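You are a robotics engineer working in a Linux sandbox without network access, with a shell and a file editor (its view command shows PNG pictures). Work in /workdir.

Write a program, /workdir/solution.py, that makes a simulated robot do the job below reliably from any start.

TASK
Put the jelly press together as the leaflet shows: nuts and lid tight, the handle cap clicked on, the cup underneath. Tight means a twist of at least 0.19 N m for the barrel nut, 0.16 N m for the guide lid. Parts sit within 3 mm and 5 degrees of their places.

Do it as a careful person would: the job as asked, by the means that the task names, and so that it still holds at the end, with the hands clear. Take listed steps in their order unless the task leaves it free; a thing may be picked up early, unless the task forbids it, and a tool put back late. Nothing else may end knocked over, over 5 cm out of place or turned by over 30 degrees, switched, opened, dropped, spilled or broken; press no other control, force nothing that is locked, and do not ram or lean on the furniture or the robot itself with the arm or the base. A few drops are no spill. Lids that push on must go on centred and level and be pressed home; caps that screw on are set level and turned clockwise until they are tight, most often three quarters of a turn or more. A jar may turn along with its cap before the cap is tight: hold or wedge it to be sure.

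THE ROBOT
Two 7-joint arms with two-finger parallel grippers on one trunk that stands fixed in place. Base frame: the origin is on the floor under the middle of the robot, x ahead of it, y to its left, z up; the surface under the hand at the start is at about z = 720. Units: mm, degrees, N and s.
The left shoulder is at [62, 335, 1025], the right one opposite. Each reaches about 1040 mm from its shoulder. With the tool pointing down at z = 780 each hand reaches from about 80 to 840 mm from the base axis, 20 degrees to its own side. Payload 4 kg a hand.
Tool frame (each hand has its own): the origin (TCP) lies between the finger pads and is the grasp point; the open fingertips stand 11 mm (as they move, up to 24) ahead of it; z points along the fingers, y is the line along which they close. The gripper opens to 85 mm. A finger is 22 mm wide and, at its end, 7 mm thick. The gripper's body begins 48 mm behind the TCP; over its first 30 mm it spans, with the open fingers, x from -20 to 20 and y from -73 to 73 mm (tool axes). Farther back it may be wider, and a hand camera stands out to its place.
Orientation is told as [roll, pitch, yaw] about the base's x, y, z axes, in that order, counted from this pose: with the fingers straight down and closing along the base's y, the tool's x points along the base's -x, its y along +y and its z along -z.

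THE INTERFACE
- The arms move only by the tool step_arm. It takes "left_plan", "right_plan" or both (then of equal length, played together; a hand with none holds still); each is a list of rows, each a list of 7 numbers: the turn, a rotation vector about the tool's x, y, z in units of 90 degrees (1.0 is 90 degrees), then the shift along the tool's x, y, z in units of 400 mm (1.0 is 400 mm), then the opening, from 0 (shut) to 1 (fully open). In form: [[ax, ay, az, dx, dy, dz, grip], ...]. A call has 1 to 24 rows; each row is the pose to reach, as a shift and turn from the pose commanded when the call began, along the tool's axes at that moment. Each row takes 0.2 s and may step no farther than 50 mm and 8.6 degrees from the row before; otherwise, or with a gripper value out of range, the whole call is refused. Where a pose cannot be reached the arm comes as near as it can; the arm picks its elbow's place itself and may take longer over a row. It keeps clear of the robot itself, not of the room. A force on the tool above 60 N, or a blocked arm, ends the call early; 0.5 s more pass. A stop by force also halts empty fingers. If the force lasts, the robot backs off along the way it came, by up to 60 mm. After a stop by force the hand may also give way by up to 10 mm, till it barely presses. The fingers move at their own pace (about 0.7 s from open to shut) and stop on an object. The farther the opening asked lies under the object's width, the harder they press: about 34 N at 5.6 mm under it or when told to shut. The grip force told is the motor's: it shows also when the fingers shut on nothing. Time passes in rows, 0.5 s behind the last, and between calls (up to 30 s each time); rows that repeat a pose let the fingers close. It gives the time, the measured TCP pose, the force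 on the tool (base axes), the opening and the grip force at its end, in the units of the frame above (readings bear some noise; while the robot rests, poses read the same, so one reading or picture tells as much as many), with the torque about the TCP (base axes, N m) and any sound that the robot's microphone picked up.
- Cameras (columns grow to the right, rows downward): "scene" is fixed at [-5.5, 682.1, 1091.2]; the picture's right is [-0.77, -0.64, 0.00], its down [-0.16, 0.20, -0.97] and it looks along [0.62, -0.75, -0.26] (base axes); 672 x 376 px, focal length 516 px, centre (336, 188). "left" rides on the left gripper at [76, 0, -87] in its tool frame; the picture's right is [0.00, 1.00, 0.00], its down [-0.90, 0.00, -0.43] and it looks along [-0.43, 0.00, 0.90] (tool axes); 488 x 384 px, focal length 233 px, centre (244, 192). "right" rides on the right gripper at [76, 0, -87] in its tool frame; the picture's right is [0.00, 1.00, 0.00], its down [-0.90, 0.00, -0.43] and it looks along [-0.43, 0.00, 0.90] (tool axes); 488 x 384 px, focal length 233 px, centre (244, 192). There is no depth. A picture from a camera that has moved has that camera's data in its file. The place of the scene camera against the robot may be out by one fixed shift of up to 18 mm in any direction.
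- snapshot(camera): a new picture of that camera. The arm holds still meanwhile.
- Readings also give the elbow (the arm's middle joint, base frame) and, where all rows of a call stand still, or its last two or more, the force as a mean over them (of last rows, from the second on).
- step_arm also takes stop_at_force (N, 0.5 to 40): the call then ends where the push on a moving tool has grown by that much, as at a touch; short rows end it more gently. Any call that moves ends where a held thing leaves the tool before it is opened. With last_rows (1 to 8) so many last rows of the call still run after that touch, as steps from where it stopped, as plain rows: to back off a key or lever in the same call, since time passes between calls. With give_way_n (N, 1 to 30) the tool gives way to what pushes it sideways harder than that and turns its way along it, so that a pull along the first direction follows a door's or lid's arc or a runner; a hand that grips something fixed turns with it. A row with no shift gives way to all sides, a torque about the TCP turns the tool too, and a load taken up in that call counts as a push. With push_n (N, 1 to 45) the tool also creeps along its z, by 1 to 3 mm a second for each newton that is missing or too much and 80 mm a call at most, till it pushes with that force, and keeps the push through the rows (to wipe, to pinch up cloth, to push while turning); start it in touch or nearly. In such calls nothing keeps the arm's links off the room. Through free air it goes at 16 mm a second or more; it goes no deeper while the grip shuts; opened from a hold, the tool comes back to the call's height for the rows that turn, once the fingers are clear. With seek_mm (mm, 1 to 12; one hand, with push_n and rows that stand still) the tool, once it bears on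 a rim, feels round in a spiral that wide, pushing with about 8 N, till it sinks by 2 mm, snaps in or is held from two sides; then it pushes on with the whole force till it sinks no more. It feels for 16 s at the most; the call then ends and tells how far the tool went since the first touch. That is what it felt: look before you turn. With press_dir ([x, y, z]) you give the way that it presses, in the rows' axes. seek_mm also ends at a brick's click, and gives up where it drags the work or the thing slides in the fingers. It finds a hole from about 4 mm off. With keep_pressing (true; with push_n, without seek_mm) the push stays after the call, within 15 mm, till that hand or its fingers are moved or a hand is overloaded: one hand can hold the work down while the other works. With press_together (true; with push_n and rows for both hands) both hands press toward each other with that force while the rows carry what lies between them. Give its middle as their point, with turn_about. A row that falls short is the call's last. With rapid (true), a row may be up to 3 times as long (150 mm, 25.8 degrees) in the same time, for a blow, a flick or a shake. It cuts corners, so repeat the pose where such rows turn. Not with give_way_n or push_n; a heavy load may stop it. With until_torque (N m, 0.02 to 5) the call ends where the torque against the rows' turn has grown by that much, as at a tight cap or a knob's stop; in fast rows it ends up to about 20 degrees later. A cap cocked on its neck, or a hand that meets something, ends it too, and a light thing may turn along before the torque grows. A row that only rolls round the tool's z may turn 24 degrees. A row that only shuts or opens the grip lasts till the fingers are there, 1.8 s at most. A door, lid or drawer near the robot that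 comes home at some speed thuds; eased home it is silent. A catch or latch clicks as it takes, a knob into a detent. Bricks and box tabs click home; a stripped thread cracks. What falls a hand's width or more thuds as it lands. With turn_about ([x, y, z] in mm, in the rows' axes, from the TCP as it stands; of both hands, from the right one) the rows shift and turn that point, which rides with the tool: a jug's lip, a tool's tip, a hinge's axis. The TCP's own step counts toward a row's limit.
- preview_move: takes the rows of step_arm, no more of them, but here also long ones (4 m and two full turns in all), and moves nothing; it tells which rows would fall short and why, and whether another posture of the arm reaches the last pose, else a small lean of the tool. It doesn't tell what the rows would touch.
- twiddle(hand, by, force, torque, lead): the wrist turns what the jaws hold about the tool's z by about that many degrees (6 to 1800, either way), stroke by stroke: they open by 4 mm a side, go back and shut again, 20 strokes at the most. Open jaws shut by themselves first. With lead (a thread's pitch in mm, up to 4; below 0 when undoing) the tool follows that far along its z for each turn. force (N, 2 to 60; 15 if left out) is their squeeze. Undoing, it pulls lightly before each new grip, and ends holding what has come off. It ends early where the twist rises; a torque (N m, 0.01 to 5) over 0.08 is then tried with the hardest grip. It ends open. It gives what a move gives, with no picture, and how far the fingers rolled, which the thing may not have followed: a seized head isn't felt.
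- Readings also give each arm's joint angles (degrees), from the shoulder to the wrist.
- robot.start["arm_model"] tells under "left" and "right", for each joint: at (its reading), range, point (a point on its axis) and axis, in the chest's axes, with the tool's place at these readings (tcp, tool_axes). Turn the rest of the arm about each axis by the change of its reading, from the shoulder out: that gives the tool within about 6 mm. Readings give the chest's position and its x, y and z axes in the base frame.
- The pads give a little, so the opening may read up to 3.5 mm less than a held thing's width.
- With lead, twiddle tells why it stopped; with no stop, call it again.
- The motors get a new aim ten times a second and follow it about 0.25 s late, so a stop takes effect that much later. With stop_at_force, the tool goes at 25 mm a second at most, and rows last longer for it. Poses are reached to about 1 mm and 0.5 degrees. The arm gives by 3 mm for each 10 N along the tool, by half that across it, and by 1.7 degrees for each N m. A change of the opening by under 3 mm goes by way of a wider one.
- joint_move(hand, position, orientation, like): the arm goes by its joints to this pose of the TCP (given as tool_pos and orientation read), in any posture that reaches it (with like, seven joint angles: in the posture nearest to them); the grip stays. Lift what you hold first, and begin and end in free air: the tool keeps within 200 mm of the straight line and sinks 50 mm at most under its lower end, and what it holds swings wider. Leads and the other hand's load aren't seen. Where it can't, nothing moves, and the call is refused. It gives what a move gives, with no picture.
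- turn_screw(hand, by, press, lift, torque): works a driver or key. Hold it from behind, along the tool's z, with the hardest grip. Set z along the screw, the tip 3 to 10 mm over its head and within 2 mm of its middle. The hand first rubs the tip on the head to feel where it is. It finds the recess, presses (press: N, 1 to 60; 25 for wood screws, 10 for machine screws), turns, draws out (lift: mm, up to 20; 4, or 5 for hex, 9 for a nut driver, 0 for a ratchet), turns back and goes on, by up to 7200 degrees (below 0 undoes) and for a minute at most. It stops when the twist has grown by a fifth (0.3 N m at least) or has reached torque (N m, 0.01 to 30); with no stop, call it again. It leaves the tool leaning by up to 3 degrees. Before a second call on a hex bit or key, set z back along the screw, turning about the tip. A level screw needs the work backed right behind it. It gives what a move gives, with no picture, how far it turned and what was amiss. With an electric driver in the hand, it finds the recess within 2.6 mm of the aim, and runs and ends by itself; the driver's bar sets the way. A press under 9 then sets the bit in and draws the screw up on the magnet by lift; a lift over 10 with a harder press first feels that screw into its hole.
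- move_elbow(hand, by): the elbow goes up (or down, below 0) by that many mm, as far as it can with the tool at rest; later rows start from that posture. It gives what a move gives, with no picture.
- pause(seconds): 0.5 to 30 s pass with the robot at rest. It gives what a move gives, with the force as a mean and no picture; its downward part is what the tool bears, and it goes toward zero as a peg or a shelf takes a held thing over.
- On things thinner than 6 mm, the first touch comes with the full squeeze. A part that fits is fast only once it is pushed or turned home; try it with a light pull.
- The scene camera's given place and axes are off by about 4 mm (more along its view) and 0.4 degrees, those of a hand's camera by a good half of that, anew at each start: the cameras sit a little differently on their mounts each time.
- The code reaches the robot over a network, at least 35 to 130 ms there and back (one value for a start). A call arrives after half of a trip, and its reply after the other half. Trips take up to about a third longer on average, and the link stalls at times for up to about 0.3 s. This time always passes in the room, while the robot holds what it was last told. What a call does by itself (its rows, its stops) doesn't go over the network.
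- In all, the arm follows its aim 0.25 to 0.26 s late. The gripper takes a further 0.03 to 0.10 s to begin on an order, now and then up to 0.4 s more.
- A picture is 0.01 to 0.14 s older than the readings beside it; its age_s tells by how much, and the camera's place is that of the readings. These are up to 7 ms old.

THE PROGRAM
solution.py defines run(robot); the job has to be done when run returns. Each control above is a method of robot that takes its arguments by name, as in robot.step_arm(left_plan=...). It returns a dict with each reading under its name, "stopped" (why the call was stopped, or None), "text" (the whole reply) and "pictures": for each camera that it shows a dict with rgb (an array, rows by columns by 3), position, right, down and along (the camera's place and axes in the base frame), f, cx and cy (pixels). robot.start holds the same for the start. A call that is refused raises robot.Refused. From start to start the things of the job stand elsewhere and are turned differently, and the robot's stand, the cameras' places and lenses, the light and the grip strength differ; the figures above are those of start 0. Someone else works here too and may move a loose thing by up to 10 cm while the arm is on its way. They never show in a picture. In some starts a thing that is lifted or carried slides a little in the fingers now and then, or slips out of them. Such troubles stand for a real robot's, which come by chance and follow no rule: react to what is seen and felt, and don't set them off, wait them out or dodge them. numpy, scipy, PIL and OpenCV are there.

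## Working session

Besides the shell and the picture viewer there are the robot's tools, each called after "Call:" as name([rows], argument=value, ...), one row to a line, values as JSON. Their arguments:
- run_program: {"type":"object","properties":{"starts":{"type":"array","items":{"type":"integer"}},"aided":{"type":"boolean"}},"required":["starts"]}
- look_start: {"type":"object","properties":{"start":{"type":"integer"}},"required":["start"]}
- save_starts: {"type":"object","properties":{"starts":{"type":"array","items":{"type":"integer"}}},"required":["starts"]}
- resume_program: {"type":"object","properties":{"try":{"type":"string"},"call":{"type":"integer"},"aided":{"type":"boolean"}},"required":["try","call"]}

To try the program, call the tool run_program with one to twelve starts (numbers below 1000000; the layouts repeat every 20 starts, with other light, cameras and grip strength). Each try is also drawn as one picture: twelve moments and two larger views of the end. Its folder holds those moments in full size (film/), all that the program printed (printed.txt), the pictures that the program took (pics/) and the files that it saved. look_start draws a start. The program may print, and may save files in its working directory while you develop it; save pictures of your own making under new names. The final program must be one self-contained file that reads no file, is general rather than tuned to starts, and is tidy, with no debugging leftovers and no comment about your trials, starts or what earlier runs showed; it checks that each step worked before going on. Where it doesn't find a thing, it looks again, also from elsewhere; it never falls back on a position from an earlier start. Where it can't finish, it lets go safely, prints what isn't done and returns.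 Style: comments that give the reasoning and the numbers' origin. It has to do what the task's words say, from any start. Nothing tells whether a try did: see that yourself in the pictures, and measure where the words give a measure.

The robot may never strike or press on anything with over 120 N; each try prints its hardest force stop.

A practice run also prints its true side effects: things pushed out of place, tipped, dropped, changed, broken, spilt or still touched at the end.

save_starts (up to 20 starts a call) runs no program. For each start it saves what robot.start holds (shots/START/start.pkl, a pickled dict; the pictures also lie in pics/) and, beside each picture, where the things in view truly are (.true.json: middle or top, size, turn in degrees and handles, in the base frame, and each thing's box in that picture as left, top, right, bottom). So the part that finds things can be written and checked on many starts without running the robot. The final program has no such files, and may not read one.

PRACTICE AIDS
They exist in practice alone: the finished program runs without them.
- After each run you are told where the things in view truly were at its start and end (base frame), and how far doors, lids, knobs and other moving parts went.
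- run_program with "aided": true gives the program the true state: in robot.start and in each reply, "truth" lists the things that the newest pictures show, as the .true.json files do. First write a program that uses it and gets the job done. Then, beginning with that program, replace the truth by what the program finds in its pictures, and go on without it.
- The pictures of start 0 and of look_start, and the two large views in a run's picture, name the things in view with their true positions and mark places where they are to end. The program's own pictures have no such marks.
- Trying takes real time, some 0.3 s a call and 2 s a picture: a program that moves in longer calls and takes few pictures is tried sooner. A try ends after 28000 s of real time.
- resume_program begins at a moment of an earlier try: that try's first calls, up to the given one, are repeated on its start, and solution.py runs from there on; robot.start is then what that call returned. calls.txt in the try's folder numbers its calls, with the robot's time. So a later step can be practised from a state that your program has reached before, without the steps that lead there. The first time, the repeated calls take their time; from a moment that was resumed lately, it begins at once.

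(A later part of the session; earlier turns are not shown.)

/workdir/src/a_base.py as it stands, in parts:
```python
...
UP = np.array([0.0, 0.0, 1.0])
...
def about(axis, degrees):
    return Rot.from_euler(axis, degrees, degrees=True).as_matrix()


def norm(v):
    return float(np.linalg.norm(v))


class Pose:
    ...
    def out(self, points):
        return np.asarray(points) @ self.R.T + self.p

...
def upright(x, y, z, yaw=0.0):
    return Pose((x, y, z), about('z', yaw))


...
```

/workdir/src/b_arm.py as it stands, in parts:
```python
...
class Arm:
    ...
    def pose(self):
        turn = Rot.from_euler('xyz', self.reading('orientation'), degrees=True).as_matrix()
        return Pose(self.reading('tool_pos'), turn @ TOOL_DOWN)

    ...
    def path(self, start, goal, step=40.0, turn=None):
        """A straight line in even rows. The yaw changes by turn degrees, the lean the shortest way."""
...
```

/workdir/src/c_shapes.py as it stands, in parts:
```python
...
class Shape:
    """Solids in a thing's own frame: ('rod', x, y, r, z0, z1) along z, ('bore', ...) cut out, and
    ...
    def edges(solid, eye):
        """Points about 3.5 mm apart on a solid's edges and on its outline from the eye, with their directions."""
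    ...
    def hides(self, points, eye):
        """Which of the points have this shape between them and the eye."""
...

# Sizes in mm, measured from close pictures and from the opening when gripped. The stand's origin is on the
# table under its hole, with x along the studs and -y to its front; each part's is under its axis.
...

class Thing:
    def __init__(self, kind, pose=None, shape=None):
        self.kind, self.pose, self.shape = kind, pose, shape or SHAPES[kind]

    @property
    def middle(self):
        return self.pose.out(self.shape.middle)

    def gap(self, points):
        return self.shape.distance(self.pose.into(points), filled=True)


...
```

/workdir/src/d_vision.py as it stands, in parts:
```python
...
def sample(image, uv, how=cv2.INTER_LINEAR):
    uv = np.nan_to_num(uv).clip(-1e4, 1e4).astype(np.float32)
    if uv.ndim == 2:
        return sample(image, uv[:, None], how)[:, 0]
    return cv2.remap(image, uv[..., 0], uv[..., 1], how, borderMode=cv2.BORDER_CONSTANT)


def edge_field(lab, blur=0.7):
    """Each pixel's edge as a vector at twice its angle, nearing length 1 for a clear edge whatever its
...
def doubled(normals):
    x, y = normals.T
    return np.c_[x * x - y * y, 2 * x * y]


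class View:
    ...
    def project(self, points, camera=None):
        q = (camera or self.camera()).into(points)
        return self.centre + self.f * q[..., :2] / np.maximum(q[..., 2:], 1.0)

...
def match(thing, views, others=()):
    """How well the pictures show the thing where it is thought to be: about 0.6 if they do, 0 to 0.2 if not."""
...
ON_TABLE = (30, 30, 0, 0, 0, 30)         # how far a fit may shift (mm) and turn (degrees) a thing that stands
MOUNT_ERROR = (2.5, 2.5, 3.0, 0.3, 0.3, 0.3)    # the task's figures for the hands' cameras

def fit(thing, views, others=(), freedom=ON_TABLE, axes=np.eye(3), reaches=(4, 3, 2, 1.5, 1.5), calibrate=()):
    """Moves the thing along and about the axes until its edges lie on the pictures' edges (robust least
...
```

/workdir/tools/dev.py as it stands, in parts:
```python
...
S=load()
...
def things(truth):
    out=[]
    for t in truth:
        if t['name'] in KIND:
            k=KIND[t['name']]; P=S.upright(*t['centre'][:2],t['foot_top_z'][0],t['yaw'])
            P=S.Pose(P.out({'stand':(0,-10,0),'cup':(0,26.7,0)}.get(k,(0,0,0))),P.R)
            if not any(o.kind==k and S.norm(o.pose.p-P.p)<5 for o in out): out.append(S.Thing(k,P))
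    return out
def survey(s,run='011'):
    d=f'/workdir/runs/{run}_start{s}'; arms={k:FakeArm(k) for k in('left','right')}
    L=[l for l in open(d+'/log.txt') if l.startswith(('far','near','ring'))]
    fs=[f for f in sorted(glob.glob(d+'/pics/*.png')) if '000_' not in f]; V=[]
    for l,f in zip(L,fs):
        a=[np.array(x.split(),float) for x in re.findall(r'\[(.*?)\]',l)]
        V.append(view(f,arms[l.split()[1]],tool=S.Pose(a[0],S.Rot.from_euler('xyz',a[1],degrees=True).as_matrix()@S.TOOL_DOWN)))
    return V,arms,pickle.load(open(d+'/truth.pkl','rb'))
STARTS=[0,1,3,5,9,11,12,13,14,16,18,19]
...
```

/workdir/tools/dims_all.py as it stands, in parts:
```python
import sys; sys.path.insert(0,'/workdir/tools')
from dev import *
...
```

```bash
cd /workdir; python - <<'E'
s=open('src/c_shapes.py').read()
a=s.index("# Sizes in mm"); b=s.index("class Thing")
s=s[:a]+'''# Sizes in mm, from close pictures: an edge stands where it shows, at the foot of its bevel. The stand's origin
# is on the table under its hole, with x along the studs and -y to its front; a part's is under its axis.
STUD_X = 65.0
SHAPES = {
    'stand': Shape(('box', -85, 85, -64.8, 85, 4.3, 11.7), ('box', -82, 82, -33.9, 78.1, 87.3, 96.4),
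                   ('bore', 0, 0, 25.7, 87.3, 96.4),
                   plain=[('box', -30, 30, 58, 78, 12, 87), ('rod', -STUD_X, 0, 3, 96.4, 119), ('rod', STUD_X, 0, 3, 96.4, 119)]),
    'barrel': Shape(('rod', 0, 0, 24.4, 0, 59.3), ('bore', 0, 0, 22.4, 2.5, 59.3),
                    ('box', 23.5, 77, -8.4, 8.4, 26, 29.7), ('bore', STUD_X, 0, 3.4, 26, 29.7),
                    ('box', -77, -23.5, -8.4, 8.4, 26, 29.7), ('bore', -STUD_X, 0, 3.4, 26, 29.7)),
    'nut': Shape(('rod', 0, 0, 12.15, 5.4, 15.1), ('bore', 0, 0, 3.1, 5.4, 15.1), plain=[('rod', 0, 0, 6, 0, 5.4)]),
    'basket': Shape(('rod', 0, 0, 21.05, 1.3, 67.3), ('bore', 0, 0, 19.7, 3, 67.3)),
    'plunger': Shape(('rod', 0, 0, 18.25, 1.8, 15.4), ('rod', 0, 0, 4.8, 15.4, 105), ('rod', 0, 0, 3.3, 105, 128)),
    'lid': Shape(('rod', 0, 0, 28.85, 0.5, 24), ('rod', 0, 0, 10.8, 24, 31.5), ('bore', 0, 0, 5.2, 0.5, 31.5)),
    'bar': Shape(('box', -44.9, 44.9, -9, 9, 0.2, 13.5), ('bore', 0, 0, 3.5, 0.2, 13.5)),
    'cap': Shape(('rod', 0, 0, 9.7, 0.6, 11.7), plain=[('rod', 0, 0, 6, 11.7, 15.5)]),
    'cup': Shape(('rod', 0, 0, 28.4, 1.2, 41.5), ('bore', 0, 0, 25.3, 3, 41.5), ('box', -6.3, 6.3, -81.1, -27.8, 27.6, 38.6)),
}
REPEATS = {'stand': 360, 'cup': 360, 'barrel': 180, 'bar': 180}     # the turn after which it looks the same; others are round


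'''+s[b:]
open('src/c_shapes.py','w').write(s)
s=open('src/d_vision.py').read()
s=s.replace("MOUNT_ERROR = (2.5, 2.5, 3.0, 0.3, 0.3, 0.3) ","MOUNT_ERROR = (1.5, 1.5, 3.0, 0.2, 0.2, 0.2) ")
s+='''

class Overhead:
    """Pictures laid onto level planes over a piece of the table. Edges that truly lie at a plane's height
    fall on each other there from all views, so a rim of known size and height stands out."""
    CELL = 2.0

    def __init__(self, views, table, centre, half, behind=()):
        self.views, self.table, self.behind, self.fields = views, table, behind, {}
        across = np.arange(-half, half + 1, self.CELL)
        self.xy = np.dstack(np.meshgrid(centre[0] + across, centre[1] + across))

    def layers(self, height):
        """Each view laid onto the plane, with where it sees the plane."""
        points = np.dstack([self.xy, np.full(self.xy.shape[:2], self.table + height)])
        for view in self.views:
            free = view.free.copy()
            for thing in self.behind:
                for solid in thing.shape.solids:
                    uv = view.project(thing.pose.out(Shape.edges(solid, None)[0]))
                    cv2.fillConvexPoly(free, cv2.convexHull(uv.round().astype(np.int32)), 0)
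            uv = view.project(points)
            yield sample(view.lab, uv), cv2.erode(sample(free, uv), np.ones((3, 3), np.uint8))

    def field(self, height):
        if height not in self.fields:
            total = count = 0
            for lab, seen in self.layers(height):
                total, count = total + edge_field(lab, 0.5) * seen[..., None], count + seen
            self.fields[height] = total / (count + 0.7)[..., None]
        return self.fields[height]

    def candidates(self, kind, count):
        """The likeliest places of an upright thing, by the edges on its top."""
        shape, rims = SHAPES[kind], {}
        for solid in shape.drawn:
            points, directions = Shape.edges(solid, None)
            top = (points[:, 2] > solid[-1] - 0.01) & ~shape.hides(points, 1e5 * UP)
            rims.setdefault(solid[-1], []).append((points[top], directions[top]))
        size = math.ceil(np.abs([shape.low[:2], shape.high[:2]]).max() * 1.5 / self.CELL) + 1
        yaws = np.arange(0, REPEATS.get(kind, 1), 4 if kind == 'stand' else 6)
        best, best_yaw = np.full(self.xy.shape[:2], -np.inf), np.zeros(self.xy.shape[:2])
        for yaw in yaws:
            score, turn = 0, about('z', yaw)
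            for height, parts in rims.items():
                points, directions = (np.vstack(part) @ turn.T for part in zip(*parts))
                u, v = (points[:, :2] / self.CELL + size).round().astype(int).T
                for channel, weights in enumerate(-doubled(directions[:, :2]).T):
                    kernel = np.zeros((2 * size + 1,) * 2, np.float32)
                    np.add.at(kernel, (v, u), weights)
                    score = score + cv2.filter2D(self.field(height)[..., channel], -1, kernel, borderType=cv2.BORDER_CONSTANT)
            best_yaw[score > best] = yaw
            best = np.maximum(best, score)
        found = []
        for _ in range(count):
            at = np.unravel_index(np.argmax(best), best.shape)
            found.append(Thing(kind, upright(*self.xy[at], self.table, best_yaw[at])))
            best[np.linalg.norm(self.xy - self.xy[at], axis=2) < 14] = -np.inf
        return found
'''
open('src/d_vision.py','w').write(s)
E
cat > /tmp/t3.py <<'E'
import sys; sys.path.insert(0,'/workdir/tools')
from dev import *
for s in STARTS:
    V,arms,tr=survey(s); T=things(tr); t0=time.time()
    line=[]
    def rep(kind,C,W,others):
        o=[]
        for c in C:
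            S.fit(c,W,others,reaches=(4,3,2) if kind!='stand' else (6,4,3,2)); m=S.match(c,W,others)
            near=min(T,key=lambda t:S.norm(t.pose.p-c.pose.p)); d=S.norm(near.pose.p-c.pose.p)
            ok=near.kind==kind and d<4 and abs((c.pose.yaw-near.pose.yaw+5)%S.REPEATS.get(kind,1)-5)<5.1
            o.append(('*' if ok else near.kind[:4] if d<35 else '')+'%.0f'%(100*m))
        line.append(kind+':'+','.join(o))
    for W in (V[:2],V[6:8]):
        C=S.Overhead(W,720,(500,50),380).candidates('stand',3); rep('stand',C,W,())
    st=[t for t in T if t.kind=='stand'][0]; S.fit(st,V,(),reaches=(6,4,3,2,1.5),calibrate=list(arms.values()))
    O=S.Overhead(V,720,st.pose.p,420,[st])
    for k in S.SHAPES:
        if k!='stand': rep(k,O.candidates(k,4 if k in('nut','cap') else 3),V,[st])
    print(s,' '.join(line),'%.0fs'%(time.time()-t0),flush=True)
E
python /tmp/t3.py
```

```text
0 stand:*64,38,26 stand:*68,41,26 barrel:*55,bask23,15 nut:*79,*77,cap41,bar22 basket:*84,barr37,17 plunger:*58,nut7,nut21 lid:*81,lid22,cup21 bar:*79,bar44,bar33 cap:*66,nut46,nut42,34 cup:*67,lid28,lid26 15s
1 stand:*67,40,stan42 stand:*55,stan33,29 barrel:*45,bask23,cup20 nut:*76,*68,bar23,cap37 basket:*79,barr36,24 plunger:*53,nut14,nut19 lid:*76,lid23,cup19 bar:*74,bar46,bar50 cap:*74,nut52,nut55,30 cup:*62,lid24,lid22 14s
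3 stand:stan56,stan32,32 stand:*66,stan43,39 barrel:*45,bask23,cup17 nut:*72,*68,bar20,cap34 basket:*76,barr33,13 plunger:nut14,nut17,*55 lid:*74,lid19,cup23 bar:*75,bar36,bar43 cap:nut49,*73,nut43,33 cup:*60,lid24,lid27 14s
5 stand:*64,33,stan30 stand:*66,37,stan30 barrel:*48,cup25,bask26 nut:*72,*67,cap42,plun30 basket:*81,barr37,12 plunger:nut22,*55,nut21 lid:*76,cup33,lid22 bar:*74,bar53,bar48 cap:*73,nut47,nut46,33 cup:*58,lid32,lid17 15s
9 stand:*66,37,stan32 stand:*61,34,cup42 barrel:*47,bask23,cup21 nut:*71,*70,cap39,bar25 basket:*82,barr36,14 plunger:nut7,*61,nut20 lid:*78,lid25,cup28 bar:*76,bar46,bar34 cap:*77,nut47,nut51,31 cup:*63,lid27,lid28 15s
11 stand:stan63,stan38,34 stand:*63,23,cup38 barrel:*56,bask26,16 nut:*73,*67,cap36,bar21 basket:*81,barr33,10 plunger:*60,nut11,nut16 lid:*72,cup21,cup27 bar:*74,bar48,bar48 cap:*72,nut50,nut54,36 cup:*63,lid30,lid17 15s
12 stand:*66,37,stan34 stand:*63,37,stan39 barrel:*47,bask24,cup16 nut:*73,*72,bar25,cap33 basket:*81,barr34,14 plunger:*51,nut18,nut15 lid:*76,lid24,cup19 bar:*76,bar53,39 cap:*61,nut45,nut49,bar36 cup:*63,lid25,cup21 15s
13 stand:*69,41,stan38 stand:*59,nut28,31 barrel:*48,bask24,14 nut:*74,*71,cap38,bar21 basket:*81,barr33,14 plunger:*60,nut15,nut12 lid:*77,lid19,cup27 bar:*71,bar29,bar45 cap:*78,nut50,nut39,33 cup:*61,lid28,12 15s
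14 stand:*65,33,33 stand:*67,33,stan25 barrel:*46,bask23,cup18 nut:*73,*77,cap48,bar21 basket:*81,barr32,15 plunger:*59,nut10,nut19 lid:*78,cup24,lid24 bar:*74,bar41,bar38 cap:nut47,*79,nut55,30 cup:*62,lid35,cup25 15s
16 stand:*66,31,27 stand:*71,stan28,27 barrel:*54,bask20,11 nut:*72,*60,cap35,bar25 basket:*81,barr39,16 plunger:*58,nut19,lid17 lid:*76,lid27,cup27 bar:*70,bar45,bar45 cap:nut51,*70,nut35,bar38 cup:*64,lid25,lid26 15s
18 stand:*61,32,stan34 stand:*63,30,stan27 barrel:*50,bask18,cup19 nut:*73,*76,cap43,bar24 basket:*81,barr29,17 plunger:*61,nut8,nut15 lid:*78,cup23,lid24 bar:*80,bar38,46 cap:*73,nut39,nut41,30 cup:*67,lid34,lid25 15s
19 stand:*71,39,stan40 stand:*63,stan37,stan36 barrel:*48,bask22,13 nut:*75,*72,cap39,bar24 basket:*81,barr36,13 plunger:*59,nut19,nut16 lid:*77,lid18,cup24 bar:*74,bar54,bar48 cap:*77,nut43,nut46,38 cup:*64,lid28,lid24 16s
```

```bash
cd /workdir && ls -la . src tools
```

```text
.:
total 52
drwxr-xr-x 10 agent agent 4096 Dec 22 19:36 .
drwxr-xr-x 22 root  root  4096 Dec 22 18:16 ..
drwxr-xr-x  2 agent agent 4096 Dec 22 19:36 old
drwxr-xr-x  2 agent agent 4096 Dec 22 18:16 pics
drwxr-xr-x 24 agent agent 4096 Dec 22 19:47 runs
drwxr-xr-x 22 agent agent 4096 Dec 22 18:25 shots
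-rw-r--r--  1 agent agent 8020 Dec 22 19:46 solution.py
drwxr-xr-x  2 agent agent 4096 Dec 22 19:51 src
drwxr-xr-x  3 agent agent 4096 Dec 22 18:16 start0
drwxr-xr-x  2 agent agent 4096 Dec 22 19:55 tools
drwxr-xr-x  2 agent agent 4096 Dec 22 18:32 view

src:
total 48
drwxr-xr-x  2 agent agent  4096 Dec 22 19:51 .
drwxr-xr-x 10 agent agent  4096 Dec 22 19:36 ..
-rw-r--r--  1 agent agent  2279 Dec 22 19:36 a_base.py
-rw-r--r--  1 agent agent  5037 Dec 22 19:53 b_arm.py
-rw-r--r--  1 agent agent  7938 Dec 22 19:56 c_shapes.py
-rw-r--r--  1 agent agent 10172 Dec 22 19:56 d_vision.py
-rw-r--r--  1 agent agent   781 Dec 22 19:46 x_hand.py
-rw-r--r--  1 agent agent  1941 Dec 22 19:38 x_survey.py

tools:
total 92
drwxr-xr-x  2 agent agent  4096 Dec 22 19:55 .
drwxr-xr-x 10 agent agent  4096 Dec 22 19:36 ..
-rw-r--r--  1 agent agent  1348 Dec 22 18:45 all.pkl
-rw-r--r--  1 agent agent  1951 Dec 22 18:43 ba.py
-rw-r--r--  1 agent agent 10261 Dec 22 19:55 best.pkl
-rw-r--r--  1 agent agent  3094 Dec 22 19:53 dev.py
-rw-r--r--  1 agent agent  6749 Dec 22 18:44 dimfit.py
-rw-r--r--  1 agent agent   776 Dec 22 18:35 dims1.py
-rw-r--r--  1 agent agent   710 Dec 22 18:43 dims2.py
-rw-r--r--  1 agent agent   757 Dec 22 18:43 dims3.py
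-rw-r--r--  1 agent agent  1276 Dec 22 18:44 dims4.py
-rw-r--r--  1 agent agent  1827 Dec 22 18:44 dims5.py
-rw-r--r--  1 agent agent  4640 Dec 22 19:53 dims_all.py
-rw-r--r--  1 agent agent   670 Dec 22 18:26 layouts.py
-rw-r--r--  1 agent agent   776 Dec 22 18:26 layouts2.py
-rw-r--r--  1 agent agent  1560 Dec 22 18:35 models_dev.py
-rw-r--r--  1 agent agent   729 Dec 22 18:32 mont.py
-rw-r--r--  1 agent agent   557 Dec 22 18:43 st.pkl
-rw-r--r--  1 agent agent   589 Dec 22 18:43 st2.pkl
```

```bash
cd /workdir && cat src/a_base.py src/b_arm.py
```

```text
import itertools
import math

import cv2
import numpy as np
from scipy.spatial.transform import Rotation as Rot

UP = np.array([0.0, 0.0, 1.0])
TOOL_DOWN = np.diag([-1.0, 1.0, -1.0])      # the tool's axes at orientation [0, 0, 0]
CAMERA_AT = np.array([76.0, 0.0, -87.0])    # the hand camera, in the tool frame
TABLE_Z = 720.0                             # as the task gives it; refined on the stand
WRIST_BACK = 309.5                          # wrist centre behind the TCP (arm model)
REACH = (270.0, 722.0)                      # shoulder to wrist: 245 folded, 735 stretched
FULL_OPEN = 85.0


class Trouble(Exception):
    """A step did not work; the message says what was seen or felt."""


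def wrap(angle):
    return (angle + 180.0) % 360.0 - 180.0


def about(axis, degrees):
    return Rot.from_euler(axis, degrees, degrees=True).as_matrix()


def norm(v):
    return float(np.linalg.norm(v))


class Pose:
    """A rigid frame: p is its origin and the columns of R are its axes."""

    def __init__(self, p=(0, 0, 0), R=np.eye(3)):
        self.p, self.R = np.array(p, float), np.array(R, float)

    def __matmul__(self, other):
        return Pose(self.out(other.p), self.R @ other.R)

    def inv(self):
        return Pose(-self.p @ self.R, self.R.T)

    def out(self, points):
        return np.asarray(points) @ self.R.T + self.p

    def into(self, points):
        return (np.asarray(points) - self.p) @ self.R

    def shifted(self, d):
        return Pose(self.p + d, self.R)

    def raised(self, dz):
        return self.shifted(dz * UP)

    def at_height(self, z):
        return self.raised(z - self.p[2])

    def angle_to(self, other):
        return math.degrees(Rot.from_matrix(self.R.T @ other.R).magnitude())

    @property
    def yaw(self):
        return math.degrees(math.atan2(-self.R[0, 1], self.R[1, 1]))


def upright(x, y, z, yaw=0.0):
    return Pose((x, y, z), about('z', yaw))


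def tool_pose(p, yaw, pitch=0.0):
    """The tool pointing down; a pitch above 0 leans the wrist away from the camera's side."""
    return Pose(p, about('z', yaw) @ about('y', pitch) @ TOOL_DOWN)


def blend(a, b, t):
    turn = Rot.from_matrix(a.R.T @ b.R).as_rotvec()
    return Pose(a.p + t * (b.p - a.p), a.R @ Rot.from_rotvec(t * turn).as_matrix())


# ---------------------------------------------------------------- the arms

class Link:
    """The robot's calls, and the readings that came back last."""

    def __init__(self, robot):
        self.robot, self.last, self.heard = robot, robot.start, ''

    def call(self, name, **arguments):
        reply = getattr(self.robot, name)(**arguments)
        if 'left_tool_pos' in reply:
            self.last = reply
        self.heard += ' ' + str(reply.get('heard') or '')
        return reply


class Arm:
    def __init__(self, link, side):
        self.link, self.side = link, side
        self.sign = 1 if side == 'left' else -1
        start = link.robot.start
        chest = Pose(start['chest position'], np.array(start['chest axes']).T)
        self.shoulder = chest.out(start['arm_model'][side]['point'][1])
        self.opening = min(FULL_OPEN, self.width)
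        self.aim = self.pose            # where the controller is believed to aim: rows count from it
        self.camera_at = self.pose.into(start['pictures'][side]['position'])
        self.mount = np.zeros(6)        # the camera's error on its mount (mm, degrees)

    def reading(self, name):
        return np.array(self.link.last[f'{self.side}_{name}'], float)

    @property
    def pose(self):
        turn = Rot.from_euler('xyz', self.reading('orientation'), degrees=True).as_matrix()
        return Pose(self.reading('tool_pos'), turn @ TOOL_DOWN)

    @property
    def width(self):
        return float(self.reading('gripper_width'))

    def wrist(self, pose):
        return pose.p - WRIST_BACK * pose.R[:, 2] - self.shoulder

    def stretch(self, pose):
        return norm(self.wrist(pose))

    def bearing(self, pose):
        x, y, _ = self.wrist(pose)
        return math.degrees(math.atan2(y, x))

    def roll_at(self, pose):
        """The last joint's angle with the elbow up: it is at its ends where the yaw is the arm's bearing."""
        return wrap(self.bearing(pose) + 180.0 - pose.yaw) * self.sign

    def rows(self, poses, opening):
        rows = []
        for pose in poses:
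            step = self.aim.inv() @ pose
            turn = Rot.from_matrix(step.R).as_rotvec(degrees=True)
            rows.append([float(v) for v in (*turn / 90.0, *step.p / 400.0, opening / FULL_OPEN)])
        return rows

    def follow_up(self, target, reply):
        """After a call the aim is its last row, unless a stop or a short row reset it to the tool."""
        here = self.pose
        lost = reply['stopped'] or norm(here.p - target.p) > 3.0 or here.angle_to(target) > 1.5
        self.aim = here if lost else blend(target, here, 0.3)

    def play(self, poses, opening=None, **options):
        """Goes through the poses, a row each; returns why it stopped early, or None."""
        self.opening = self.opening if opening is None else opening
        calls = math.ceil(len(poses) / 24)
        for part in np.array_split(np.arange(len(poses)), calls):
            chunk = [poses[i] for i in part]
            if norm(chunk[0].p - self.aim.p) > 49.5 or chunk[0].angle_to(self.aim) > 8.55:
                return 'the arm fell short'
            reply = self.link.call('step_arm', **{self.side + '_plan': self.rows(chunk, self.opening)}, **options)
            self.follow_up(chunk[-1], reply)
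            if reply['stopped']:
                return reply['stopped']
        return None

    def path(self, start, goal, step=40.0, turn=None):
        """A straight line in even rows. The yaw changes by turn degrees, the lean the shortest way."""
        turn = wrap(goal.yaw - start.yaw) if turn is None else turn
        level = Pose(goal.p, about('z', -turn) @ goal.R)
        count = max(1, math.ceil(norm(goal.p - start.p) / step), math.ceil(math.hypot(turn, start.angle_to(level)) / 7.5))
        poses = []
        for t in np.arange(1, count + 1) / count:
            pose = blend(start, level, t)
            poses.append(Pose(pose.p, about('z', t * turn) @ pose.R))
        return poses

    def turn_to(self, goal):
        """The change of yaw that does not take the last joint over an end of its range."""
        here = self.pose
        roll = self.sign * self.reading('joint angles')[6] + wrap(self.bearing(goal) - self.bearing(here))
        turn = wrap(goal.yaw - self.aim.yaw)
        return min((turn - 360, turn, turn + 360), key=lambda t: max(abs(roll - t), 172.0) + abs(t) / 1000)

    def move(self, goal, step=40.0, opening=None, **options):
        return self.play(self.path(self.aim, goal, step), opening, **options)

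    def settle(self, goal):
        """Works off what is left of the pose error, at half gain since the joints stick a little."""
        for _ in range(4):
            here = self.pose
            if norm((goal.p - here.p)[:2]) < 0.4 and here.angle_to(goal) < 0.5:
                return
            half = blend(here, goal, 0.5)
            self.move(Pose(self.aim.p + half.p - here.p, half.R @ here.R.T @ self.aim.R))

    def grip(self, opening):
        self.play([self.aim], opening)
```

```bash
cd /workdir && cat src/c_shapes.py src/d_vision.py
```

```text
# ---------------------------------------------------------------- the shapes of the things and of the hand

class Shape:
    """Solids in a thing's own frame: ('rod', x, y, r, z0, z1) along z, ('bore', ...) cut out, and
    ('box', x0, x1, y0, y1, z0, z1). Those under plain take up room but have no edges worth fitting."""

    def __init__(self, *solids, plain=()):
        self.drawn, self.solids = solids, solids + tuple(plain)
        points = np.vstack([self.edges(s, None)[0] for s in self.solids])
        self.low, self.high = points.min(0), points.max(0)
        self.middle = (self.low + self.high) / 2
        self.radius = float(np.linalg.norm(points - self.middle, axis=1).max())
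        self.points = points

    def distance(self, points, filled=False):
        """Signed distance from the surface, below 0 inside."""
        x, y, z = np.moveaxis(points, -1, 0)
        nearest = np.full(x.shape, np.inf)
        for kind, *s in self.solids:
            gaps = [np.maximum(s[-2] - z, z - s[-1])]
            if kind == 'box':
                gaps += [np.maximum(s[0] - x, x - s[1]), np.maximum(s[2] - y, y - s[3])]
            else:
                gaps += [np.hypot(x - s[0], y - s[1]) - s[2]]
            if kind != 'bore':
                outside = np.sqrt(sum(np.maximum(g, 0) ** 2 for g in gaps))
                nearest = np.minimum(nearest, outside + np.minimum(np.maximum.reduce(gaps), 0))
            elif not filled:
                nearest = np.maximum(nearest, -np.maximum(gaps[0] - 1, gaps[1]))
        return nearest

    @staticmethod
    def edges(solid, eye):
        """Points about 3.5 mm apart on a solid's edges and on its outline from the eye, with their directions."""
        kind, *s = solid
        points, directions = [], []

        def line(a, b):
            a, b = np.array(a, float), np.array(b, float)
            count = min(30, max(2, round(norm(b - a) / 3.5)))
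            points.append(a + np.outer((np.arange(count) + 0.5) / count, b - a))
            directions.append(np.tile((b - a) / norm(b - a), (count, 1)))

        if kind == 'box':
            for a, b in itertools.combinations(itertools.product(s[0:2], s[2:4], s[4:6]), 2):
                if sum(p != q for p, q in zip(a, b)) == 1:
                    line(a, b)
        else:
            x, y, r, z0, z1 = s
            a = np.linspace(0, 2 * np.pi, max(12, 4 * round(r / 1.8)), endpoint=False)
            for z in (z0, z1):
                points.append(np.c_[x + r * np.cos(a), y + r * np.sin(a), np.full(len(a), z)])
                directions.append(np.c_[-np.sin(a), np.cos(a), 0 * a])
            if kind == 'rod':
                sides = np.arange(4) * np.pi / 2
                if eye is not None:
                    half = math.acos(r / max(r, math.hypot(eye[0] - x, eye[1] - y)))
                    sides = math.atan2(eye[1] - y, eye[0] - x) + np.array([-half, half])
                for b in sides:
                    foot = (x + r * math.cos(b), y + r * math.sin(b))
                    line((*foot, z0), (*foot, z1))
        return np.vstack(points), np.vstack(directions)

    def hides(self, points, eye):
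        """Which of the points have this shape between them and the eye."""
        rays = eye - points
        rays /= np.linalg.norm(rays, axis=1)[:, None]
        to_middle = self.middle - points
        along = (to_middle * rays).sum(1)
        near = (np.linalg.norm(to_middle - along[:, None] * rays, axis=1) < self.radius) & (along > -self.radius)
        steps = np.r_[np.arange(0, 8, 0.7), np.arange(8, 2 * self.radius + 8, 2.0)]
        steps = np.maximum(along[near] - self.radius, 0)[:, None] + steps
        hidden = np.zeros(len(points), bool)
        hidden[near] = (self.distance(points[near, None] + steps[..., None] * rays[near, None]) < -0.3).any(1)
        return hidden

    def outline(self, eye):
        """The edge points that can be seen from the eye, and their directions."""
        points, directions = (np.vstack(part) for part in zip(*(self.edges(s, eye) for s in self.drawn)))
        seen = ~self.hides(points, eye)
        return points[seen], directions[seen]


# Sizes in mm, from close pictures: an edge stands where it shows, at the foot of its bevel. The stand's origin
# is on the table under its hole, with x along the studs and -y to its front; a part's is under its axis.
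STUD_X = 65.0
SHAPES = {
    'stand': Shape(('box', -85, 85, -64.8, 85, 4.3, 11.7), ('box', -82, 82, -33.9, 78.1, 87.3, 96.4),
                   ('bore', 0, 0, 25.7, 87.3, 96.4),
                   plain=[('box', -30, 30, 58, 78, 12, 87), ('rod', -STUD_X, 0, 3, 96.4, 119), ('rod', STUD_X, 0, 3, 96.4, 119)]),
    'barrel': Shape(('rod', 0, 0, 24.4, 0, 59.3), ('bore', 0, 0, 22.4, 2.5, 59.3),
                    ('box', 23.5, 77, -8.4, 8.4, 26, 29.7), ('bore', STUD_X, 0, 3.4, 26, 29.7),
                    ('box', -77, -23.5, -8.4, 8.4, 26, 29.7), ('bore', -STUD_X, 0, 3.4, 26, 29.7)),
    'nut': Shape(('rod', 0, 0, 12.15, 5.4, 15.1), ('bore', 0, 0, 3.1, 5.4, 15.1), plain=[('rod', 0, 0, 6, 0, 5.4)]),
    'basket': Shape(('rod', 0, 0, 21.05, 1.3, 67.3), ('bore', 0, 0, 19.7, 3, 67.3)),
    'plunger': Shape(('rod', 0, 0, 18.25, 1.8, 15.4), ('rod', 0, 0, 4.8, 15.4, 105), ('rod', 0, 0, 3.3, 105, 128)),
    'lid': Shape(('rod', 0, 0, 28.85, 0.5, 24), ('rod', 0, 0, 10.8, 24, 31.5), ('bore', 0, 0, 5.2, 0.5, 31.5)),
    'bar': Shape(('box', -44.9, 44.9, -9, 9, 0.2, 13.5), ('bore', 0, 0, 3.5, 0.2, 13.5)),
    'cap': Shape(('rod', 0, 0, 9.7, 0.6, 11.7), plain=[('rod', 0, 0, 6, 11.7, 15.5)]),
    'cup': Shape(('rod', 0, 0, 28.4, 1.2, 41.5), ('bore', 0, 0, 25.3, 3, 41.5), ('box', -6.3, 6.3, -81.1, -27.8, 27.6, 38.6)),
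}
REPEATS = {'stand': 360, 'cup': 360, 'barrel': 180, 'bar': 180}     # the turn after which it looks the same; others are round


class Thing:
    def __init__(self, kind, pose=None, shape=None):
        self.kind, self.pose, self.shape = kind, pose, shape or SHAPES[kind]

    @property
    def middle(self):
        return self.pose.out(self.shape.middle)

    def gap(self, points):
        return self.shape.distance(self.pose.into(points), filled=True)


def tips_ahead(opening):
    """The fingertips swing on 57 mm links: 11 mm ahead of the TCP when open, 25 when shut."""
    return 11.0 + math.sqrt(57.15 ** 2 - (37.7 - (FULL_OPEN - opening) / 2) ** 2) - 43.0


def finger_pieces(opening):
    """The corners of the pads, the links and the palm as convex pieces in the tool frame."""
    half, tip = opening / 2, tips_ahead(min(opening, FULL_OPEN))
    pad = [(half, tip), (half + 7, tip), (half + 12.5, tip - 5), (half + 13, tip - 28), (half, tip - 38)]
    outer = [(half + 2, tip - 30), (half + 18, tip - 28), (half + 32, tip - 38), (63 + half / 4, -70), (60, -90), (30, -80)]
    inner = [(half + 1, tip - 37), (half + 14, tip - 37), (24, -62), (7, -62)]
    palm = [(0, -48), (17, -48), (42, -72), (42, -90), (0, -90)]
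    return [np.array([(x, side * y, z) for y, z in outline for x in (-depth, depth)])
            for outline, depth in ((pad, 11), (outer, 14), (inner, 20), (palm, 20)) for side in (-1, 1)]


# Behind the fingers, as one hand's camera sees the other hand: wrist, cable box, camera, its stalk, sensor bar.
HAND_BACK = Shape(('rod', 0, 0, 38, -150, -90), ('rod', 0, 0, 40, -300, -150), ('box', -55, -30, -19, 19, -118, -76),
                  ('box', 64, 101, -15, 15, -113, -76), ('box', 38, 70, -5, 5, -124, -99), ('box', 37, 83, -47, 47, -160, -131))


def hand_points(opening):
    """Points over the hand's surface, in the tool frame."""
    points = [HAND_BACK.points[::2]]
    for corners in finger_pieces(opening):
        ring = corners.reshape(-1, 2, 3)
        rim = np.vstack([np.linspace(a, b, 1 + math.ceil(norm(b[0] - a[0]) / 9), endpoint=False)
                         for a, b in zip(ring, np.roll(ring, 1, axis=0))])
        points += [rim[:, 0], rim[:, 1], rim.mean(1)]
    return np.vstack(points)


# ---------------------------------------------------------------- seeing

def sample(image, uv, how=cv2.INTER_LINEAR):
    uv = np.nan_to_num(uv).clip(-1e4, 1e4).astype(np.float32)
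    if uv.ndim == 2:
        return sample(image, uv[:, None], how)[:, 0]
    return cv2.remap(image, uv[..., 0], uv[..., 1], how, borderMode=cv2.BORDER_CONSTANT)


def edge_field(lab, blur=0.7):
    """Each pixel's edge as a vector at twice its angle, nearing length 1 for a clear edge whatever its
    contrast or sign. Grain is about 1 unit of Lab a pixel, so edges count from 2 on."""
    smooth = cv2.GaussianBlur(lab, (0, 0), blur)
    gx, gy = (cv2.Scharr(smooth, cv2.CV_32F, *d, scale=1 / 32) for d in ((1, 0), (0, 1)))
    xx, yy, xy = (gx * gx).sum(2), (gy * gy).sum(2), (gx * gy).sum(2)
    return np.dstack([xx - yy, 2 * xy]) / (xx + yy + 2.0 ** 2)[..., None]


def doubled(normals):
    x, y = normals.T
    return np.c_[x * x - y * y, 2 * x * y]


class View:
    """One picture of a hand's camera."""

    def __init__(self, picture, arm):
        self.arm, self.tool, self.rgb = arm, arm.pose, np.ascontiguousarray(picture['rgb'], np.uint8)
        axes = np.array([picture['right'], picture['down'], picture['along']], float).T
        # The camera's place is taken from the tool's reading, since the moves are measured by that too.
        self.given = Pose(self.tool.out(arm.camera_at), Rot.from_matrix(axes).as_matrix())
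        self.f, self.centre = picture['f'], np.array([picture['cx'], picture['cy']]) - 0.5
        self.lab = cv2.cvtColor(self.rgb.astype(np.float32) / 255, cv2.COLOR_RGB2Lab) * np.float32([1, 0.7, 0.7])
        self.field = edge_field(self.lab)
        # What the hand covers, with 5 pixels to spare for the camera's error on its mount.
        covered = np.zeros(self.rgb.shape[:2], np.uint8)
        for corners in finger_pieces(arm.width):
            uv = self.project(self.tool.out(corners))
            cv2.fillConvexPoly(covered, cv2.convexHull(uv.round().astype(np.int32)), 1)
        covered[[0, -1]] = covered[:, [0, -1]] = 1
        self.free = np.float32(1 - cv2.dilate(covered, np.ones((9, 9), np.uint8)))

    def camera(self):
        mount = self.arm.mount
        return self.given @ Pose(mount[:3], Rot.from_rotvec(mount[3:], degrees=True).as_matrix())

    def project(self, points, camera=None):
        q = (camera or self.camera()).into(points)
        return self.centre + self.f * q[..., :2] / np.maximum(q[..., 2:], 1.0)

    def outline(self, thing, others=()):
        """The thing's edge points in sight: in its own frame, in the picture, and their normals there."""
        camera = self.camera()
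        if sample(self.free, self.project(thing.pose.out(thing.shape.points[::7]), camera)).max() < 1:
            return np.zeros((0, 3)), np.zeros((0, 2)), np.zeros((0, 2))
        own, directions = thing.shape.outline(thing.pose.into(camera.p))
        points = thing.pose.out(own)
        uv = self.project(points, camera)
        along = self.project(thing.pose.out(own + 0.1 * directions), camera) - uv
        length = np.linalg.norm(along, axis=1)
        seen = (sample(self.free, uv) > 0.99) & (length > 0.01)
        for other in others:
            if other is not thing and seen.any():
                seen[seen] = ~other.shape.hides(other.pose.into(points[seen]), other.pose.into(camera.p))
        return own[seen], uv[seen], along[seen, ::-1] * [-1, 1] / length[seen, None]

    def find_edges(self, uv, normals, reach):
        """Looks along each normal for the strongest edge nearby; gives how far off it is and how strong."""
        steps = np.arange(-reach - 1, reach + 1.01, 0.25)
        lines = uv[:, None] + normals[:, None] * steps[:, None]
        sideways = normals[:, None, ::-1] * [-1, 1]
        profile = sum(sample(self.lab, lines + k * sideways, cv2.INTER_CUBIC) for k in (-1, 0, 1)) / 3
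        slope = np.linalg.norm(profile[:, 4:] - profile[:, :-4], axis=2)
        before, here, after, steps = slope[:, :-2], slope[:, 1:-1], slope[:, 2:], steps[3:-3]
        peaks = np.where((here >= after) & (here > before), here, 0)
        at = np.arange(len(uv)), np.argmax(peaks * np.exp(-0.5 * (steps / (0.6 * reach)) ** 2), axis=1)
        bend = np.minimum(before[at] - 2 * here[at] + after[at], -1e-6)
        return steps[at[1]] + 0.25 * np.clip(0.5 * (before[at] - after[at]) / bend, -1, 1), peaks[at]


def match(thing, views, others=()):
    """How well the pictures show the thing where it is thought to be: about 0.6 if they do, 0 to 0.2 if not."""
    total = count = 0
    for view in views:
        _, uv, normals = view.outline(thing, others)
        if len(uv):
            total += float((sample(view.field, uv) * doubled(normals)).sum())
            count += len(uv)
    return total / (count + 10)


ON_TABLE = (30, 30, 0, 0, 0, 30)         # how far a fit may shift (mm) and turn (degrees) a thing that stands
MOUNT_ERROR = (1.5, 1.5, 3.0, 0.2, 0.2, 0.2)    # the task's figures for the hands' cameras


def fit(thing, views, others=(), freedom=ON_TABLE, axes=np.eye(3), reaches=(4, 3, 2, 1.5, 1.5), calibrate=()):
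    """Moves the thing along and about the axes until its edges lie on the pictures' edges (robust least
    squares). The cameras of the arms in calibrate are moved on their mounts along with it."""
    start = thing.pose
    pivot = start.out(thing.shape.middle * [0, 0, 1])
    spread = np.concatenate([freedom, *[MOUNT_ERROR for _ in calibrate]]).astype(float)
    free = np.flatnonzero(spread)
    x = np.concatenate([np.zeros(6), *[arm.mount for arm in calibrate]])

    def place(x):
        turn = Rot.from_rotvec(axes @ x[3:6], degrees=True).as_matrix()
        thing.pose = Pose(pivot + turn @ (start.p - pivot) + axes @ x[:3], turn @ start.R)
        for k, arm in enumerate(calibrate, 1):
            arm.mount = x[6 * k:6 * k + 6].copy()

    def errors(x, found):
        place(x)
        return np.concatenate([((view.project(thing.pose.out(own)) - uv) * normals).sum(1) for view, own, uv, normals in found])

    for reach in reaches:
        found, trust = [], []
        for view in views:
            own, uv, normals = view.outline(thing, others)
            if len(own):
                off, strength = view.find_edges(uv, normals, reach)
                found.append((view, own, uv + normals * off[:, None], normals))
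                trust.append(np.clip((strength - 1.5) / 7, 0, 1))
        if not found:
            return
        trust, error = np.concatenate(trust), errors(x, found)
        slopes = np.array([(errors(x + 0.01 * np.eye(len(x))[k], found) - error) / 0.01 for k in free]).T
        prior, step = 1 / spread[free] ** 2, np.zeros(len(free))
        for _ in range(5):
            weighted = slopes.T * trust / (1 + ((error + slopes @ step) / (0.25 * reach)) ** 2)
            step = -np.linalg.solve(weighted @ slopes + np.diag(prior), weighted @ error + prior * x[free])
        x[free] += step
        place(x)


class Overhead:
    """Pictures laid onto level planes over a piece of the table. Edges that truly lie at a plane's height
    fall on each other there from all views, so a rim of known size and height stands out."""
    CELL = 2.0

    def __init__(self, views, table, centre, half, behind=()):
        self.views, self.table, self.behind, self.fields = views, table, behind, {}
        across = np.arange(-half, half + 1, self.CELL)
        self.xy = np.dstack(np.meshgrid(centre[0] + across, centre[1] + across))

    def layers(self, height):
        """Each view laid onto the plane, with where it sees the plane."""
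        points = np.dstack([self.xy, np.full(self.xy.shape[:2], self.table + height)])
        for view in self.views:
            free = view.free.copy()
            for thing in self.behind:
                for solid in thing.shape.solids:
                    uv = view.project(thing.pose.out(Shape.edges(solid, None)[0]))
                    cv2.fillConvexPoly(free, cv2.convexHull(uv.round().astype(np.int32)), 0)
            uv = view.project(points)
            yield sample(view.lab, uv), cv2.erode(sample(free, uv), np.ones((3, 3), np.uint8))

    def field(self, height):
        if height not in self.fields:
            total = count = 0
            for lab, seen in self.layers(height):
                total, count = total + edge_field(lab, 0.5) * seen[..., None], count + seen
            self.fields[height] = total / (count + 0.7)[..., None]
        return self.fields[height]

    def candidates(self, kind, count):
        """The likeliest places of an upright thing, by the edges on its top."""
        shape, rims = SHAPES[kind], {}
        for solid in shape.drawn:
            points, directions = Shape.edges(solid, None)
            top = (points[:, 2] > solid[-1] - 0.01) & ~shape.hides(points, 1e5 * UP)
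            rims.setdefault(solid[-1], []).append((points[top], directions[top]))
        size = math.ceil(np.abs([shape.low[:2], shape.high[:2]]).max() * 1.5 / self.CELL) + 1
        yaws = np.arange(0, REPEATS.get(kind, 1), 4 if kind == 'stand' else 6)
        best, best_yaw = np.full(self.xy.shape[:2], -np.inf), np.zeros(self.xy.shape[:2])
        for yaw in yaws:
            score, turn = 0, about('z', yaw)
            for height, parts in rims.items():
                points, directions = (np.vstack(part) @ turn.T for part in zip(*parts))
                u, v = (points[:, :2] / self.CELL + size).round().astype(int).T
                for channel, weights in enumerate(-doubled(directions[:, :2]).T):
                    kernel = np.zeros((2 * size + 1,) * 2, np.float32)
                    np.add.at(kernel, (v, u), weights)
                    score = score + cv2.filter2D(self.field(height)[..., channel], -1, kernel, borderType=cv2.BORDER_CONSTANT)
            best_yaw[score > best] = yaw
            best = np.maximum(best, score)
        found = []
        for _ in range(count):
            at = np.unravel_index(np.argmax(best), best.shape)
            found.append(Thing(kind, upright(*self.xy[at], self.table, best_yaw[at])))
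            best[np.linalg.norm(self.xy - self.xy[at], axis=2) < 14] = -np.inf
        return found
```

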